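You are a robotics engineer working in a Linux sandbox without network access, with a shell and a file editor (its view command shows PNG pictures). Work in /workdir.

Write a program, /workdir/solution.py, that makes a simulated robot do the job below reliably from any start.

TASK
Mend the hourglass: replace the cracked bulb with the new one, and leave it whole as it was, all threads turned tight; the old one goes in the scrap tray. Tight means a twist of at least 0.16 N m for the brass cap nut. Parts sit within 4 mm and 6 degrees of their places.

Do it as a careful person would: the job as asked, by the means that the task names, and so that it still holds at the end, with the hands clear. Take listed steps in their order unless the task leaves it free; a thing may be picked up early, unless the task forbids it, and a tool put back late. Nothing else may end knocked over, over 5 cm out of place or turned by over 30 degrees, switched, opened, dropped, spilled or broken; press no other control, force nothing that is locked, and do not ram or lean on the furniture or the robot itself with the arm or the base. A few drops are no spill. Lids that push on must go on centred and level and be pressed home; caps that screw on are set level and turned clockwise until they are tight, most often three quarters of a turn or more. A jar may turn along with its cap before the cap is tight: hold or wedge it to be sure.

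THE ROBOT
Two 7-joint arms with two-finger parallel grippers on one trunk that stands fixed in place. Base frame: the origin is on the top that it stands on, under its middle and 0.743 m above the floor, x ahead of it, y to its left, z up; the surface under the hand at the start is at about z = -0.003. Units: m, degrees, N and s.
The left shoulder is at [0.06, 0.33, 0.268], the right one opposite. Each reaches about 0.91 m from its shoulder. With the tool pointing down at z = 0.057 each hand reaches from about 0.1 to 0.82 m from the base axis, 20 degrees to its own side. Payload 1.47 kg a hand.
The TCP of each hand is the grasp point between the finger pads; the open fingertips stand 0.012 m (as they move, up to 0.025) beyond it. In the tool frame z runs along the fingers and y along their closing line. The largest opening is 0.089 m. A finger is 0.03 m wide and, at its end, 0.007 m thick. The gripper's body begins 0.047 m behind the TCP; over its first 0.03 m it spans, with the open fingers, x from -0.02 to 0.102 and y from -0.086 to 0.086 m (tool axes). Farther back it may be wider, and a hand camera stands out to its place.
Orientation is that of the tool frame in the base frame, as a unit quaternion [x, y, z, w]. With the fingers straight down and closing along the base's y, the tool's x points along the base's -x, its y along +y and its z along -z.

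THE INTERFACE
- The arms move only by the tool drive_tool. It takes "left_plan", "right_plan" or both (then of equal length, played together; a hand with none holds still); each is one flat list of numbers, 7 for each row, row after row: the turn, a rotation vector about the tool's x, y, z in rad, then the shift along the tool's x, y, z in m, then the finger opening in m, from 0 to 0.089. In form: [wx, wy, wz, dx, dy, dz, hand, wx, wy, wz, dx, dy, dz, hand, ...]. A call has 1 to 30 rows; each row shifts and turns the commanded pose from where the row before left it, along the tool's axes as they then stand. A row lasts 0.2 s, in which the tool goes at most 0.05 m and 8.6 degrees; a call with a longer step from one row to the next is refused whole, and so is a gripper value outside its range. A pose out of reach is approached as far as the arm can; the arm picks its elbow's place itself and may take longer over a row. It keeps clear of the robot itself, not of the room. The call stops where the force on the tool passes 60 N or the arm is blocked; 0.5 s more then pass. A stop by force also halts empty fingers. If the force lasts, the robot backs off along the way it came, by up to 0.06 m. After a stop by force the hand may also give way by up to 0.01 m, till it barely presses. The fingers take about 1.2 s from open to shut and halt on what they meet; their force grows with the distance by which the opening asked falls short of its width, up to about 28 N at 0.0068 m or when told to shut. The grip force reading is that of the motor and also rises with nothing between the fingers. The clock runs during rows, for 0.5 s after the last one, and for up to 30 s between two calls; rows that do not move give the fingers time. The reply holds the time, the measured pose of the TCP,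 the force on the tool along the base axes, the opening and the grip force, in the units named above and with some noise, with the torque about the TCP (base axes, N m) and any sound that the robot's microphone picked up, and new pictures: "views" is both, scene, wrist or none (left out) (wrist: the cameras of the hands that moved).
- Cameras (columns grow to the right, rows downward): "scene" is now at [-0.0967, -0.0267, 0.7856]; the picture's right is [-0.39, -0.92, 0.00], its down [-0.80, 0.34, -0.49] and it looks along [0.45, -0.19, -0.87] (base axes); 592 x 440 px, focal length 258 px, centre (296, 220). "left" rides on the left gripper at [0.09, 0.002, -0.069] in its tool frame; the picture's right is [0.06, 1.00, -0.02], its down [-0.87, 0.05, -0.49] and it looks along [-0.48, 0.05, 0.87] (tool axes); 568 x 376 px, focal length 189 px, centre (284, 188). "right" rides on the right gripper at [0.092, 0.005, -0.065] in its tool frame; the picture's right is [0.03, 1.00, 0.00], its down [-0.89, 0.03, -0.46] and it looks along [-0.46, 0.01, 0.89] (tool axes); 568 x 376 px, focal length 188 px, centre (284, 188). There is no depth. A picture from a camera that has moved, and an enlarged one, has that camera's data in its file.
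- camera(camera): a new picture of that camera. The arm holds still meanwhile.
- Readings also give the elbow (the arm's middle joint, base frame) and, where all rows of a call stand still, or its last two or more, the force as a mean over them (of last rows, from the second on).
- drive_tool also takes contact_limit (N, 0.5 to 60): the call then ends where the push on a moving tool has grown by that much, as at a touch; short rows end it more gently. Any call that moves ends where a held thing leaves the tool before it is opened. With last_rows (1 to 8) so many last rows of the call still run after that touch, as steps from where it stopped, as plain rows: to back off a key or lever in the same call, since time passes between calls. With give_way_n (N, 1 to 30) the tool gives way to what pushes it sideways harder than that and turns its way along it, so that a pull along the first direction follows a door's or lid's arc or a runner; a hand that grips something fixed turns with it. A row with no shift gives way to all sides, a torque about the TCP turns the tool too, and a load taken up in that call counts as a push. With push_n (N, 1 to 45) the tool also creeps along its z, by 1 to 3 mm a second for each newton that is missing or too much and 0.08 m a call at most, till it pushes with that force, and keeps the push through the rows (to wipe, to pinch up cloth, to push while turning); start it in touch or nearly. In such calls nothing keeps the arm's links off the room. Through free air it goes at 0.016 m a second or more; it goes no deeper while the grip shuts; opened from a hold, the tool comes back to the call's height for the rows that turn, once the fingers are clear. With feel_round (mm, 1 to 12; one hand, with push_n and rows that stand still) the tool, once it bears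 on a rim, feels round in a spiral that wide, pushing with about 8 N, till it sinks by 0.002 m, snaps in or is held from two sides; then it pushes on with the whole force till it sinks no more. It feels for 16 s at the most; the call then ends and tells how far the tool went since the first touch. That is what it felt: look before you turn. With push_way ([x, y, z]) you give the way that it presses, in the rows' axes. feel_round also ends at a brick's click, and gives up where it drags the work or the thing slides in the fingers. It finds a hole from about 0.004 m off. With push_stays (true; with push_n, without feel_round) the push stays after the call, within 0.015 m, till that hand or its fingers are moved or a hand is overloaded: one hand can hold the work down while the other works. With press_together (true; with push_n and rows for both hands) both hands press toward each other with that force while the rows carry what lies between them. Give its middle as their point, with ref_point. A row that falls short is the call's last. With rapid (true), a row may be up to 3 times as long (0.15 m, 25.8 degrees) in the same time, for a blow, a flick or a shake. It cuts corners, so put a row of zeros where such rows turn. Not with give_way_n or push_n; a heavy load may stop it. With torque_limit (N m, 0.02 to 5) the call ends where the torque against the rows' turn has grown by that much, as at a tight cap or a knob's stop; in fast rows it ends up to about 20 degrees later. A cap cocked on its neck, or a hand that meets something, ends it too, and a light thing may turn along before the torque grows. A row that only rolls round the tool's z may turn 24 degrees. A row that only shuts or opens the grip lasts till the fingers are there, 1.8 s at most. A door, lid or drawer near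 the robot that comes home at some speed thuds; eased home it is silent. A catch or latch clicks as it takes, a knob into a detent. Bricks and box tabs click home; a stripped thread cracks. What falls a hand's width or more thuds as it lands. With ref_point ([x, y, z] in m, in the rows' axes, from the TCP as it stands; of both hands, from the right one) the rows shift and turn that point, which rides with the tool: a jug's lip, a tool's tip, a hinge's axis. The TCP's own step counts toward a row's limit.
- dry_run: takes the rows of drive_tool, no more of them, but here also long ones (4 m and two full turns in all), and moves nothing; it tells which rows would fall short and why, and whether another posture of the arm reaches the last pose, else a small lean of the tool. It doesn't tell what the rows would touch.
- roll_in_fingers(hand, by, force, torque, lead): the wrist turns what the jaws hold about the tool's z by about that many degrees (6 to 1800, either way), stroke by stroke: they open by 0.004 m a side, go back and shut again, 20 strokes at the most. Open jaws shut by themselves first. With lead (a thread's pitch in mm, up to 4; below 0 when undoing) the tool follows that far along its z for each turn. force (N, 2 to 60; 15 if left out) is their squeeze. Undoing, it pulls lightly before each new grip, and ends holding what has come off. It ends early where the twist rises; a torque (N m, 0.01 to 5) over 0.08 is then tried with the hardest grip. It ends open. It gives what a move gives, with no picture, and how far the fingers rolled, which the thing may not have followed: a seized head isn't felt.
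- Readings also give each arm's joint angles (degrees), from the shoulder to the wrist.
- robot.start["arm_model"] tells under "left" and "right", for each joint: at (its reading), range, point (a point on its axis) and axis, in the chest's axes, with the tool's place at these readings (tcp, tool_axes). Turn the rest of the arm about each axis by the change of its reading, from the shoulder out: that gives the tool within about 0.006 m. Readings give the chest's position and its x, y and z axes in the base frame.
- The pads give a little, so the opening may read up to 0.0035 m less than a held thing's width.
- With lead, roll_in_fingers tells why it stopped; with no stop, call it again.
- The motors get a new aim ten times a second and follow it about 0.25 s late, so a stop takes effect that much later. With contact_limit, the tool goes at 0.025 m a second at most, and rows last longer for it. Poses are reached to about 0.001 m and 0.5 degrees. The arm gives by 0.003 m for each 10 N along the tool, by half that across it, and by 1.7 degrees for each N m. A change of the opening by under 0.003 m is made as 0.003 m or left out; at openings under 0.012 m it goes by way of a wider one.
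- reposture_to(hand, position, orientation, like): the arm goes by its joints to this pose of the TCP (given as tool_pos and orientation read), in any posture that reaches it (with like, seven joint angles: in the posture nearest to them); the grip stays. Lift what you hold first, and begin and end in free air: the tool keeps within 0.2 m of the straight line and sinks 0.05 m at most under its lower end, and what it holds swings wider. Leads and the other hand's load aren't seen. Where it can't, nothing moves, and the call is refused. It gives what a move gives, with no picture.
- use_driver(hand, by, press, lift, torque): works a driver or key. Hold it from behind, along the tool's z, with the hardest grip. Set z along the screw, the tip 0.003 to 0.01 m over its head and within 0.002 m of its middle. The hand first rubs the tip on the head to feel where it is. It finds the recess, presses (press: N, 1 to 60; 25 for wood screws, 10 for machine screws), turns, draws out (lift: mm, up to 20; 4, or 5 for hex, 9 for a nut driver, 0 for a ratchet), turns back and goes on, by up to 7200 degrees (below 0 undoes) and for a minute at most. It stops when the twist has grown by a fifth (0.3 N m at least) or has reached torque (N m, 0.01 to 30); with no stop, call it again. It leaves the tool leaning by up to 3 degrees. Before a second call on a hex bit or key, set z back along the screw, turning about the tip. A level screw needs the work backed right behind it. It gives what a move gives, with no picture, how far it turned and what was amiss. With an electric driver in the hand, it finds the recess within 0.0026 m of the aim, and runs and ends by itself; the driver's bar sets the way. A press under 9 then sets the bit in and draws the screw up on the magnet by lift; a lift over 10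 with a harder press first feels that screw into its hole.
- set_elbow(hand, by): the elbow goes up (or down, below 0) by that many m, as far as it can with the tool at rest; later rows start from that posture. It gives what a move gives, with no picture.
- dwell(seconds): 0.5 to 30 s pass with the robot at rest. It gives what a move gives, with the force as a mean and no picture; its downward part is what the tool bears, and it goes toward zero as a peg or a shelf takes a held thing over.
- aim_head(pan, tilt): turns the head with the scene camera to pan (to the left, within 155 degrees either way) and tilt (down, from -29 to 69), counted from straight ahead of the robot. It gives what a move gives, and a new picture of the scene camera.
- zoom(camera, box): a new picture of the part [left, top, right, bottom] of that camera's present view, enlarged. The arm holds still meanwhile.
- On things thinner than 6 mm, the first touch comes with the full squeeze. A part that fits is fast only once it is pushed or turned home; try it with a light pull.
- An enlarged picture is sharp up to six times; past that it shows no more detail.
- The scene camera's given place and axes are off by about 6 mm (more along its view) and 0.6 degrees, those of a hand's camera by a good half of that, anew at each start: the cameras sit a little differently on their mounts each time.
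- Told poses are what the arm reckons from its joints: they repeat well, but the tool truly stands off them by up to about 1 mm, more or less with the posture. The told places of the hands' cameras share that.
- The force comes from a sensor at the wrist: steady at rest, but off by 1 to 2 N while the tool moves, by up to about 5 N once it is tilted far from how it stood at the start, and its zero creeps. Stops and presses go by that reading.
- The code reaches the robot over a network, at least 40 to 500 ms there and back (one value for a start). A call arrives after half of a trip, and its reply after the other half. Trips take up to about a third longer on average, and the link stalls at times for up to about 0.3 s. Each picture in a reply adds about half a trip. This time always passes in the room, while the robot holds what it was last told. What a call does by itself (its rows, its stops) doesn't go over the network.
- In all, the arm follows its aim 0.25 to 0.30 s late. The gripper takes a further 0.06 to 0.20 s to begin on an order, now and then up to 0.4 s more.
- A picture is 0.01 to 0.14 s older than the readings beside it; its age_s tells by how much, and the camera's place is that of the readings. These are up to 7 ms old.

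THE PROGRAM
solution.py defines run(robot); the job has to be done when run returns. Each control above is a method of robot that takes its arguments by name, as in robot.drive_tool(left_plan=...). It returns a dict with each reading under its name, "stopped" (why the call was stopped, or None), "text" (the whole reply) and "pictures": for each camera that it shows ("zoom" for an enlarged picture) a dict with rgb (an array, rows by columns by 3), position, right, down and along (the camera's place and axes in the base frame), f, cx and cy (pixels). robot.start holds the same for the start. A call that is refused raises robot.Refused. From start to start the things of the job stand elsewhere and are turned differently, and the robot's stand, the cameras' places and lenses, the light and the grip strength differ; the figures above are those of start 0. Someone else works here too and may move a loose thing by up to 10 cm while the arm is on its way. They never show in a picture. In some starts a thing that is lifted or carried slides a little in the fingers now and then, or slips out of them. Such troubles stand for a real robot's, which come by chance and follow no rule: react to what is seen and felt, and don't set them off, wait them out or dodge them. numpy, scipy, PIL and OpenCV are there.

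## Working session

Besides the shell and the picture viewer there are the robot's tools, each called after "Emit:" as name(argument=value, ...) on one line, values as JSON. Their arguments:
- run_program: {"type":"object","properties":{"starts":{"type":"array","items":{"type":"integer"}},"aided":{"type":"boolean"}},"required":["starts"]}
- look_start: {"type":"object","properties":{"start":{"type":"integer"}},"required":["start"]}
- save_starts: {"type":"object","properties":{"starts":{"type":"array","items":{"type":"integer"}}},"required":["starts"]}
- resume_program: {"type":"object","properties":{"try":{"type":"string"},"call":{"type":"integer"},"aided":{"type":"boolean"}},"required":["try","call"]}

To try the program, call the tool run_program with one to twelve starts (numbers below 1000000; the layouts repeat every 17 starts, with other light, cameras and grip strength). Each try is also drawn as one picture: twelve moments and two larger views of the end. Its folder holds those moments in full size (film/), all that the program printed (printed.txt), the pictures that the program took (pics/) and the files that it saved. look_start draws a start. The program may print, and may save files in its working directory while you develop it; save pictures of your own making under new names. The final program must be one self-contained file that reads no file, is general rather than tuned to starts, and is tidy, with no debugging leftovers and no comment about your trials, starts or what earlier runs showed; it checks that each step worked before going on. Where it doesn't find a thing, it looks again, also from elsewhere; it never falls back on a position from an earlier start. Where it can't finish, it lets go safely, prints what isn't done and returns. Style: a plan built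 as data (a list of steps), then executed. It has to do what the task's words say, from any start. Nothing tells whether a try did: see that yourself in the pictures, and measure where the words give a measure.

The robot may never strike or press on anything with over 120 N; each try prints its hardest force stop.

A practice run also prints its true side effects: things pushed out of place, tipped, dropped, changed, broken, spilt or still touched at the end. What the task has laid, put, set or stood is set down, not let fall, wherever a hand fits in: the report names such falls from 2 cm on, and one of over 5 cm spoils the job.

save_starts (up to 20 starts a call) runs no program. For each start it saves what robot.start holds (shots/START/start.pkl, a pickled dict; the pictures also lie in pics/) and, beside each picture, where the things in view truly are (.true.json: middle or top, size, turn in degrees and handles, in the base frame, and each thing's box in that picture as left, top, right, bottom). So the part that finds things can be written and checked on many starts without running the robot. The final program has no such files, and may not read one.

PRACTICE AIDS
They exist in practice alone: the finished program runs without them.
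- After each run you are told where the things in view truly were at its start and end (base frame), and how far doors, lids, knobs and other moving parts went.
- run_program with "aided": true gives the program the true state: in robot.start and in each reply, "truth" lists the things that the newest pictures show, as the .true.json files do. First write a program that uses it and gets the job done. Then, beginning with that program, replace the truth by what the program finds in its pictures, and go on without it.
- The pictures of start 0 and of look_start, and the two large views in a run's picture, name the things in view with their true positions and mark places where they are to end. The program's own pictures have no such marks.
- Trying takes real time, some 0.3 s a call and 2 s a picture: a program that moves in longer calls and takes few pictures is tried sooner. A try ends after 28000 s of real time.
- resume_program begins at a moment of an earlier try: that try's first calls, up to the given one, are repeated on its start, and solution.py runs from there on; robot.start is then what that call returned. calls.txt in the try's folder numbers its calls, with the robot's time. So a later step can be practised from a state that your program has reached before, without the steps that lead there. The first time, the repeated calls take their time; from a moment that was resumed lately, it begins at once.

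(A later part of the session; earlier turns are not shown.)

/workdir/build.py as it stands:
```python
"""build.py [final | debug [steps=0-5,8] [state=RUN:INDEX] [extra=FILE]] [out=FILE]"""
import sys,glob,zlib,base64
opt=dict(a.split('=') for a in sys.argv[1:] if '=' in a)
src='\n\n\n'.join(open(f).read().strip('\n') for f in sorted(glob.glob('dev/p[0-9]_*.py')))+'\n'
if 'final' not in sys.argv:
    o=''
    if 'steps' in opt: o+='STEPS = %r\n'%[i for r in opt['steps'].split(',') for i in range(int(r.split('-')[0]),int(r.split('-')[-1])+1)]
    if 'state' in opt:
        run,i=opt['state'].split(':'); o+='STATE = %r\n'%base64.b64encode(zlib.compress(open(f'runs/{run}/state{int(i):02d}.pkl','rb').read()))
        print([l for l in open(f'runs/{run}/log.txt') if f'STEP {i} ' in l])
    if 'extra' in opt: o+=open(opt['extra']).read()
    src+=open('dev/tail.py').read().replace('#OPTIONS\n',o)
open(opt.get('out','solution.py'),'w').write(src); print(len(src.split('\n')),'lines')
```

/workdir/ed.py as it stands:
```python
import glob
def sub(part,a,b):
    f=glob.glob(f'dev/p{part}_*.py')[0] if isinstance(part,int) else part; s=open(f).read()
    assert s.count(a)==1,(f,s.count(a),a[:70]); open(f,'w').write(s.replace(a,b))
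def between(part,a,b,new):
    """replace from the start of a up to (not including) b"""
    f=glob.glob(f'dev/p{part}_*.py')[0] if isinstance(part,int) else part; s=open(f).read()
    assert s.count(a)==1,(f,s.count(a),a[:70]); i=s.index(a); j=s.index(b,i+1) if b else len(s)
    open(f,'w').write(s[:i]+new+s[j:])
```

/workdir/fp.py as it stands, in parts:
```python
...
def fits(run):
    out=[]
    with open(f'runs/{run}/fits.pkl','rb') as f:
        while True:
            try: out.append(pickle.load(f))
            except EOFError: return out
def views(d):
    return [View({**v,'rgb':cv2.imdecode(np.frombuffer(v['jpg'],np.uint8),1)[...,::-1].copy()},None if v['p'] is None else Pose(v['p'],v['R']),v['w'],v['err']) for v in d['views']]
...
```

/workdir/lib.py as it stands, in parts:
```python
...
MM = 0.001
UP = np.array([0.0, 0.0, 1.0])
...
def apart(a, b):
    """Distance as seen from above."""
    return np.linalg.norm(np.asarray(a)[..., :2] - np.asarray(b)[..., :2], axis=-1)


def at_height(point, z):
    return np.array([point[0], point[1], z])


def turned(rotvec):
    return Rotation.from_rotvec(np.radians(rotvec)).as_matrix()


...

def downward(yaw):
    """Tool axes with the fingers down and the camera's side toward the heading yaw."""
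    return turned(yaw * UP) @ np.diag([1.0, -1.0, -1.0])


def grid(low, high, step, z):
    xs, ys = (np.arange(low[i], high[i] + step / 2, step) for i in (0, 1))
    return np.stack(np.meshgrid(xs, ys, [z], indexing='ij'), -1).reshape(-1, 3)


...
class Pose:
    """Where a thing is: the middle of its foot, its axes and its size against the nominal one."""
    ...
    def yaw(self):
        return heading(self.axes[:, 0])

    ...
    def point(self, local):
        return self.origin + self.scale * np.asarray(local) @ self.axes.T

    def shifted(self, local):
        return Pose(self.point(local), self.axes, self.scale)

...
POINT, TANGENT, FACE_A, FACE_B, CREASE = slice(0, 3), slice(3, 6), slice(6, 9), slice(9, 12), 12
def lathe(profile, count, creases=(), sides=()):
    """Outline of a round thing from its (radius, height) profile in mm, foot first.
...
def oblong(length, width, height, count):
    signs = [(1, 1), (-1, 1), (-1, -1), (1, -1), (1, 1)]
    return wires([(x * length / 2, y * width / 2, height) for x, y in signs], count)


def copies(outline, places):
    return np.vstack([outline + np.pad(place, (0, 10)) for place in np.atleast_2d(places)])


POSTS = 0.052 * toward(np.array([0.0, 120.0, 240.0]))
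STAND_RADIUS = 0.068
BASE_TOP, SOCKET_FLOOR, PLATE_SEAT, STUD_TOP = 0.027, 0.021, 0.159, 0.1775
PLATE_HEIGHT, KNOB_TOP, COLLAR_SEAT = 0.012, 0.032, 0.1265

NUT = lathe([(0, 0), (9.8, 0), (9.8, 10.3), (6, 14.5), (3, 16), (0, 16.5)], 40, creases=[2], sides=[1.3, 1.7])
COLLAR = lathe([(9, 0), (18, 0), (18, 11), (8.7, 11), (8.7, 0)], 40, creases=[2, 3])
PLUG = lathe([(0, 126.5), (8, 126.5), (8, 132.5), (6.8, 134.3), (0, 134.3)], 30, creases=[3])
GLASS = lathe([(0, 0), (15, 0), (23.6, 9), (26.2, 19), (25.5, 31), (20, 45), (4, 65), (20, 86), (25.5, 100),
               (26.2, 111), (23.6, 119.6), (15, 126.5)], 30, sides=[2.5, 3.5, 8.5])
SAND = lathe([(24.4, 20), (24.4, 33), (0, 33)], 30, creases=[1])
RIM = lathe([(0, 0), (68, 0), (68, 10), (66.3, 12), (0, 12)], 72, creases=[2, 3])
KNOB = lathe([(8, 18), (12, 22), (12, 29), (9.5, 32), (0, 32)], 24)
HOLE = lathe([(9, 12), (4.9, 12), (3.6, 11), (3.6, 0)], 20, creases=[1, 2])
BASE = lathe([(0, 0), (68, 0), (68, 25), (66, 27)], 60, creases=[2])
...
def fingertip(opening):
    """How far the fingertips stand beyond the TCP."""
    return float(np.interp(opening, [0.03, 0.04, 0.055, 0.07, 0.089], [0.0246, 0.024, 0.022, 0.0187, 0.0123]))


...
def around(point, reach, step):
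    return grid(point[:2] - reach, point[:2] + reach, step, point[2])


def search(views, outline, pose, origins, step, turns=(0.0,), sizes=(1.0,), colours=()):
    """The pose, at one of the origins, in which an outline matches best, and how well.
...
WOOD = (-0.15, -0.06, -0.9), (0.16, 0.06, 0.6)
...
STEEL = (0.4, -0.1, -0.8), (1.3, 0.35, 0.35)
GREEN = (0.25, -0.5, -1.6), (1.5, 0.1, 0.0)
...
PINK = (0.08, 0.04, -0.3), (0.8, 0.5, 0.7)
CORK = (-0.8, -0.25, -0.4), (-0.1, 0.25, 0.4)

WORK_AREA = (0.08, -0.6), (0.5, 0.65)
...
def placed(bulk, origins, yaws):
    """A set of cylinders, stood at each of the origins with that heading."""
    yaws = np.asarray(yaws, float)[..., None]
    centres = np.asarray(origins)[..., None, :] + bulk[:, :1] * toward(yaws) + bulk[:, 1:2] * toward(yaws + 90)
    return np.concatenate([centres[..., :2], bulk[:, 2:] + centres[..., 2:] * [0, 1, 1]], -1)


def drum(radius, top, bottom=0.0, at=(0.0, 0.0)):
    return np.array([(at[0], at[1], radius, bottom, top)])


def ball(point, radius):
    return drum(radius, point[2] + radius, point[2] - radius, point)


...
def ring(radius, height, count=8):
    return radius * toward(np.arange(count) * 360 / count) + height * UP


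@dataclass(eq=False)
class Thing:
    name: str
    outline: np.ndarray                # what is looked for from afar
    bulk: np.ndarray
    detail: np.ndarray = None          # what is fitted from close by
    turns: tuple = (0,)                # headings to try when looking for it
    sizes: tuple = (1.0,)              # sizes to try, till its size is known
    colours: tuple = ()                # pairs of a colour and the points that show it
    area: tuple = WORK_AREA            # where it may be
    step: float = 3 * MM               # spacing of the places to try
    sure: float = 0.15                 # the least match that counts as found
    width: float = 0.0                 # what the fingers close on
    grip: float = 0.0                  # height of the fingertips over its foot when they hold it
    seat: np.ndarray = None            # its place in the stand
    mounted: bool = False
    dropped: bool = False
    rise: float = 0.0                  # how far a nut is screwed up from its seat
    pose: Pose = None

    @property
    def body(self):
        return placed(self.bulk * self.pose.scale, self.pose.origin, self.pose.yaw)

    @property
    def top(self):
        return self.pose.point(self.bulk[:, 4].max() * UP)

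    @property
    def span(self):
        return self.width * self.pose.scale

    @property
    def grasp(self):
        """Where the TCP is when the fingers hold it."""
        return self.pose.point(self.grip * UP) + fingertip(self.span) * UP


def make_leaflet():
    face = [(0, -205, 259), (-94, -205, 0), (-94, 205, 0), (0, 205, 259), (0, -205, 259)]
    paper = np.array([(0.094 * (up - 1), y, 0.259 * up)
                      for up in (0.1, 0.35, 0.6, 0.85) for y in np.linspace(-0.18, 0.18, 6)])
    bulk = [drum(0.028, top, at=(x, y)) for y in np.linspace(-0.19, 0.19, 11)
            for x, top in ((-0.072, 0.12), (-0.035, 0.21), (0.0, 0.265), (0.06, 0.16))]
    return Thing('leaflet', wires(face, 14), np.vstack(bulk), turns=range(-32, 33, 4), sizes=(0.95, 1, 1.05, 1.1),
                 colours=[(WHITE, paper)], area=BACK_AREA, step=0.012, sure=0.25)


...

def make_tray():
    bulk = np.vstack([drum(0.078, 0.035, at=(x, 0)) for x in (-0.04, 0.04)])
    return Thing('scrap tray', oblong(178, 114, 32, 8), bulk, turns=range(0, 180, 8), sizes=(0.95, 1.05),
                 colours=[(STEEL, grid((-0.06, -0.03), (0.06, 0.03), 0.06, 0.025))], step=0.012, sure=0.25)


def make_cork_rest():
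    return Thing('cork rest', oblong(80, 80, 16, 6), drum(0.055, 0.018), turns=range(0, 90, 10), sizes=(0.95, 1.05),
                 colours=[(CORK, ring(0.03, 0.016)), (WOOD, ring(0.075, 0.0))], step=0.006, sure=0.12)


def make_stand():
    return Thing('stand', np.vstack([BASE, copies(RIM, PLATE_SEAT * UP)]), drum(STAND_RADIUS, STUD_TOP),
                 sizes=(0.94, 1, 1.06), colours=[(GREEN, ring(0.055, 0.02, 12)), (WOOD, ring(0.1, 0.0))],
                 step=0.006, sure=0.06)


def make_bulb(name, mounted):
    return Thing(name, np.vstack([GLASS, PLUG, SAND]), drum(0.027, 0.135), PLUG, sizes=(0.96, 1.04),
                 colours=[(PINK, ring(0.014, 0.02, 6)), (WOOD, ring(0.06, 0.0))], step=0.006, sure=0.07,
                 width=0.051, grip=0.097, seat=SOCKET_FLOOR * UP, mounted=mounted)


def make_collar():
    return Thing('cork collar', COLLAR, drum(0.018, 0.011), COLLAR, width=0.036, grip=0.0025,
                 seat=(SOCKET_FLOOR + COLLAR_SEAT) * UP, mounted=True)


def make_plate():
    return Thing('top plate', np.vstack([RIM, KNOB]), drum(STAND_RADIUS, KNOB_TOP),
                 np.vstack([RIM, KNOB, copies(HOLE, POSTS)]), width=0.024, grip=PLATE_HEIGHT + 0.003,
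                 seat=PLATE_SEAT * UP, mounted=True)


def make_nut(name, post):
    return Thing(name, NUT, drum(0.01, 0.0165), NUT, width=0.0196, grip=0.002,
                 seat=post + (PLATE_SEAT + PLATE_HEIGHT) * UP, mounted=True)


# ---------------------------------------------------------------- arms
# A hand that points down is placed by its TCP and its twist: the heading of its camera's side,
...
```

```bash
cd /workdir && git mv 2>/dev/null; mv dev/p7_steps.py dev/p8_steps.py && cat > e1.py <<'E'
from ed import *
between(1,'def downward(yaw):','def grid(','''def tipped(yaw, tilt):
    """Axes of a thing whose top has sunk by an angle toward the heading yaw."""
    return turned(yaw * UP) @ turned([0, tilt, 0])


def downward(yaw, lean=0.0):
    """Tool axes with the fingers down and the camera's side toward the heading yaw, raised by lean."""
    return tipped(yaw, -lean) @ np.diag([1.0, -1.0, -1.0])


''')
between(2,'NUT = lathe(','COLLAR = ','''NUT = lathe([(0, 0), (3.2, 0), (9.8, 0), (9.8, 10.3), (6, 14.5), (3, 16), (0, 16.5)], 40,
            creases=[1, 2, 3], sides=[2.3, 2.7])
''')
between(2,'GLASS = lathe(','SAND = ','''GLASS = lathe([(0, 0), (16.5, 0), (16.5, 9), (22.5, 14), (25.7, 25), (25.2, 37), (19, 49), (3, 66), (19.5, 82),
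               (25.2, 94), (26, 109), (24.3, 119), (17, 126.5)], 24, sides=np.arange(1.25, 12, 0.5))
''')
sub(2,'PLATE_HEIGHT, KNOB_TOP, COLLAR_SEAT = 0.012, 0.032, 0.1265\n','''PLATE_HEIGHT, KNOB_TOP, COLLAR_SEAT = 0.012, 0.032, 0.1265
PITCH = 0.9 * MM
THREAD = 4.5 * MM                      # a nut keeps to its thread at least this far over its seat
''')
# things
sub(4,'CORK = (','''MILKY = (0.35, -0.2, 0.15), (1.1, 0.2, 1.2)
BRASS = (-3.0, -1.2, -2.5), (-0.35, -0.03, 0.3)
CORK = (''')
between(4,'@dataclass(eq=False)','def make_leaflet','''@dataclass(eq=False)
class Thing:
    name: str
    outline: np.ndarray                # what is looked for from afar
    bulk: np.ndarray                   # the room that the hand leaves it
    detail: np.ndarray = None          # what is fitted from close by
    core: np.ndarray = None            # the room that it truly takes, where that is less
    turns: tuple = (0,)                # headings to try when looking for it
    sizes: tuple = (1.0,)              # sizes to try, till its size is known
    tilts: tuple = (0,)                # how it may come to rest after a fall
    colours: tuple = ()                # pairs of a colour and the points that show it
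    area: tuple = WORK_AREA            # where it may be
    step: float = 3 * MM               # spacing of the places to try
    sure: float = 0.15                 # the least match that counts as found
    width: float = 0.0                 # what the fingers close on
    grip: float = 0.0                  # height of the fingertips over its foot when they hold it
    seat: np.ndarray = None            # its place in the stand
    mounted: bool = False
    lost: bool = False                 # whether it has left its noted pose
    rise: float = 0.0                  # how far a nut is screwed up from its seat
    pose: Pose = None

    @property
    def height(self):
        return self.bulk[:, 4].max()

    @property
    def span(self):
        return self.width * self.pose.scale

    @property
    def askew(self):
        return self.pose.tilt > 8

    @property
    def middle(self):
        return self.pose.point(self.height / 2 * UP)

    @property
    def top(self):
        return at_height(self.middle, self.body(self.pose)[:, 4].max())

    @property
    def bottom(self):
        return at_height(self.middle, self.pose.point(self.outline[:, POINT])[:, 2].min())

    @property
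    def grasp(self):
        """Where the TCP is when the fingers hold it from above."""
        pinch = self.pose.point((self.grip + 0.01) * UP)
        return at_height(pinch, max(pinch[2] - 0.01 * self.pose.scale, self.bottom[2] + 2 * MM) + fingertip(self.span))

    def body(self, pose, exact=False):
        """The room that it takes up in a pose."""
        if pose.tilt > 30:
            return np.vstack([ball(pose.point(share * self.height * UP), self.bulk[0, 2]) for share in (0.2, 0.5, 0.8)])
        bulk = self.core if exact and self.core is not None else self.bulk
        return placed(bulk * pose.scale, pose.origin, pose.yaw)

    def resting(self, axes):
        """Its pose with these axes when it rests on the origin, with its middle right above."""
        pose = Pose(np.zeros(3), axes, self.pose.scale).shifted(-self.height / 2 * UP)
        return Pose(pose.origin - pose.point(self.outline[:, POINT])[:, 2].min() * UP, axes, pose.scale)


''')
between(4,'def make_tray():',None,'''def make_tray():
    bulk = np.vstack([drum(0.078, 0.035, at=(x, 0)) for x in (-0.04, 0.04)])
    core = np.vstack([*(drum(0.025, 4 * MM, at=place) for place in grid((-0.07, -0.035), (0.07, 0.035), 0.035, 0)),
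                      *(drum(5 * MM, 0.033, at=place) for place in oblong(178, 114, 32, 10))])
    return Thing('scrap tray', oblong(178, 114, 32, 8), bulk, core=core, turns=range(0, 180, 8), sizes=(0.95, 1.05),
                 colours=[(STEEL, grid((-0.06, -0.03), (0.06, 0.03), 0.06, 0.025))], step=0.012, sure=0.25)


def make_cork_rest():
    core = np.vstack([drum(0.02, 0.016, at=place) for place in around(np.zeros(3), 0.021, 0.021)])
    return Thing('cork rest', oblong(80, 80, 16, 6), drum(0.055, 0.018), core=core, turns=range(0, 90, 10),
                 sizes=(0.95, 1.05), colours=[(CORK, ring(0.03, 0.016)), (WOOD, ring(0.075, 0.0))], step=0.006,
                 sure=0.12)


def make_stand():
    core = np.vstack([drum(STAND_RADIUS, BASE_TOP), *(drum(6 * MM, STUD_TOP, at=post) for post in POSTS)])
    return Thing('stand', np.vstack([BASE, copies(RIM, PLATE_SEAT * UP)]), drum(STAND_RADIUS, STUD_TOP), core=core,
                 sizes=(0.94, 1, 1.06), colours=[(GREEN, ring(0.055, 0.02, 12)), (WOOD, ring(0.1, 0.0))],
                 step=0.006, sure=0.06)


def make_bulb(name, cracked):
    sand, upper = ring(0.014, 0.022, 6), ring(0.014, 0.105, 6)
    colours = [(MILKY, sand), (MILKY, upper)] if cracked else [(PINK, sand), (WOOD, ring(0.06, 0.0))]
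    return Thing(name, np.vstack([GLASS, PLUG]), drum(0.027, 0.135), PLUG, sizes=(0.96, 1.04),
                 tilts=(0, 12, 75, 90, 108), colours=colours, step=0.006, sure=0.07, width=0.051, grip=0.097,
                 seat=SOCKET_FLOOR * UP, mounted=cracked)


def make_collar():
    return Thing('cork collar', COLLAR, drum(0.018, 0.011), COLLAR, tilts=(0, 22), width=0.036, grip=0.0025,
                 seat=(SOCKET_FLOOR + COLLAR_SEAT) * UP, mounted=True)


def make_plate():
    core = np.vstack([drum(STAND_RADIUS, PLATE_HEIGHT), drum(0.012, KNOB_TOP)])
    return Thing('top plate', np.vstack([RIM, KNOB]), drum(STAND_RADIUS, KNOB_TOP),
                 np.vstack([RIM, KNOB, copies(HOLE, POSTS)]), core, tilts=(0, 12), step=0.006, width=0.024,
                 grip=PLATE_HEIGHT + 0.003, seat=PLATE_SEAT * UP, mounted=True)


def make_nut(name, post):
    return Thing(name, NUT, drum(0.01, 0.0165), NUT, tilts=(0, 90, 137, 180), colours=[(BRASS, ring(0.004, 0.008, 4))],
                 sure=0.06, width=0.0196, grip=0.002, seat=post + (PLATE_SEAT + PLATE_HEIGHT) * UP, mounted=True)
''')
E
python e1.py && python build.py final out=lib.py && cat > d6.py <<'E'
# survey/seek of the new bulb with the new outline, with and without SAND
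from fp import *
import glob
t=make_bulb('new bulb',False)
for r in sorted(glob.glob('runs/01[245]_*')):
    r=r[5:]
    try: F=[d for d in fits(r) if d['tag']=='spot new bulb'][:2]
    except Exception: continue
    o=[]
    for d in F[:1]:
        vs=views(d); p0=Pose(*d['pose']); places=grid(*t.area,t.step,p0.origin[2]); g=Pose(p0.origin,np.eye(3))
        for O in (d['outline'],t.outline,np.vstack([t.outline,SAND])):
            p,s=search(vs,O,g,places,t.step,sizes=t.sizes,colours=t.colours); _,s2=search(vs,O,g,places[apart(places,p0.origin)>.05],t.step,sizes=t.sizes,colours=t.colours)
            o.append('%.2f/%.2f %2.0f'%(s,s2,apart(p.origin,p0.origin)*1e3))
    print(r,' | '.join(o))
E
python d6.py
```

```text
1657 lines
012_start0 0.23/0.06  0 | 0.23/0.06  0 | 0.23/0.06  0
012_start1 0.17/0.05  8 | 0.19/0.06  6 | 0.19/0.06  6
012_start27 0.15/0.04  0 | 0.15/0.04  6 | 0.15/0.04  0
012_start7 0.25/0.04  6 | 0.24/0.03  8 | 0.24/0.03  6
012_start8 0.14/0.07  6 | 0.14/0.08  0 | 0.14/0.08  0
012_start9 0.31/0.03  0 | 0.30/0.03  0 | 0.32/0.03  0
014_start1 0.16/0.05  8 | 0.18/0.05  8 | 0.18/0.05  8
014_start11 0.20/0.08  0 | 0.18/0.08  6 | 0.21/0.08  6
014_start12 0.29/0.05  0 | 0.26/0.06  8 | 0.28/0.06  0
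014_start13 0.15/0.06  0 | 0.15/0.06  0 | 0.15/0.06  0
014_start15 0.13/0.05  0 | 0.12/0.05  0 | 0.12/0.05  0
014_start16 0.21/0.02  0 | 0.21/0.02  0 | 0.23/0.02  0
014_start2 0.22/0.07  0 | 0.20/0.07  6 | 0.22/0.07  0
014_start27 0.17/0.04  0 | 0.16/0.04  8 | 0.17/0.04  0
014_start3 0.14/0.05  0 | 0.14/0.05  0 | 0.14/0.05  0
014_start5 0.26/0.02  0 | 0.23/0.02  6 | 0.25/0.02  6
014_start6 0.11/0.04  0 | 0.10/0.03  8 | 0.10/0.03  8
014_start9 0.32/0.03  0 | 0.30/0.03  0 | 0.33/0.03  0
015_start0 0.23/0.06  0 | 0.23/0.06  0 | 0.23/0.06  0
015_start1 0.16/0.05  8 | 0.17/0.06  8 | 0.17/0.06  8
015_start10 0.19/0.02  0 | 0.17/0.02  0 | 0.19/0.02  0
015_start11 0.25/0.07  0 | 0.22/0.07  0 | 0.25/0.07  0
015_start12 0.29/0.05  0 | 0.26/0.06  8 | 0.28/0.06  0
015_start14 0.13/0.06  6 | 0.12/0.06  6 | 0.13/0.06  6
015_start15 0.12/0.04  0 | 0.12/0.05  6 | 0.12/0.05  6
015_start16 0.19/0.01  0 | 0.19/0.02  0 | 0.20/0.02  0
015_start2 0.23/0.07  6 | 0.21/0.07  6 | 0.23/0.07  6
015_start3 0.14/0.05  0 | 0.14/0.05  0 | 0.14/0.05  0
015_start5 0.26/0.02  0 | 0.25/0.02  6 | 0.26/0.03  6
015_start7 0.21/0.04  0 | 0.22/0.03  6 | 0.22/0.03  6
```

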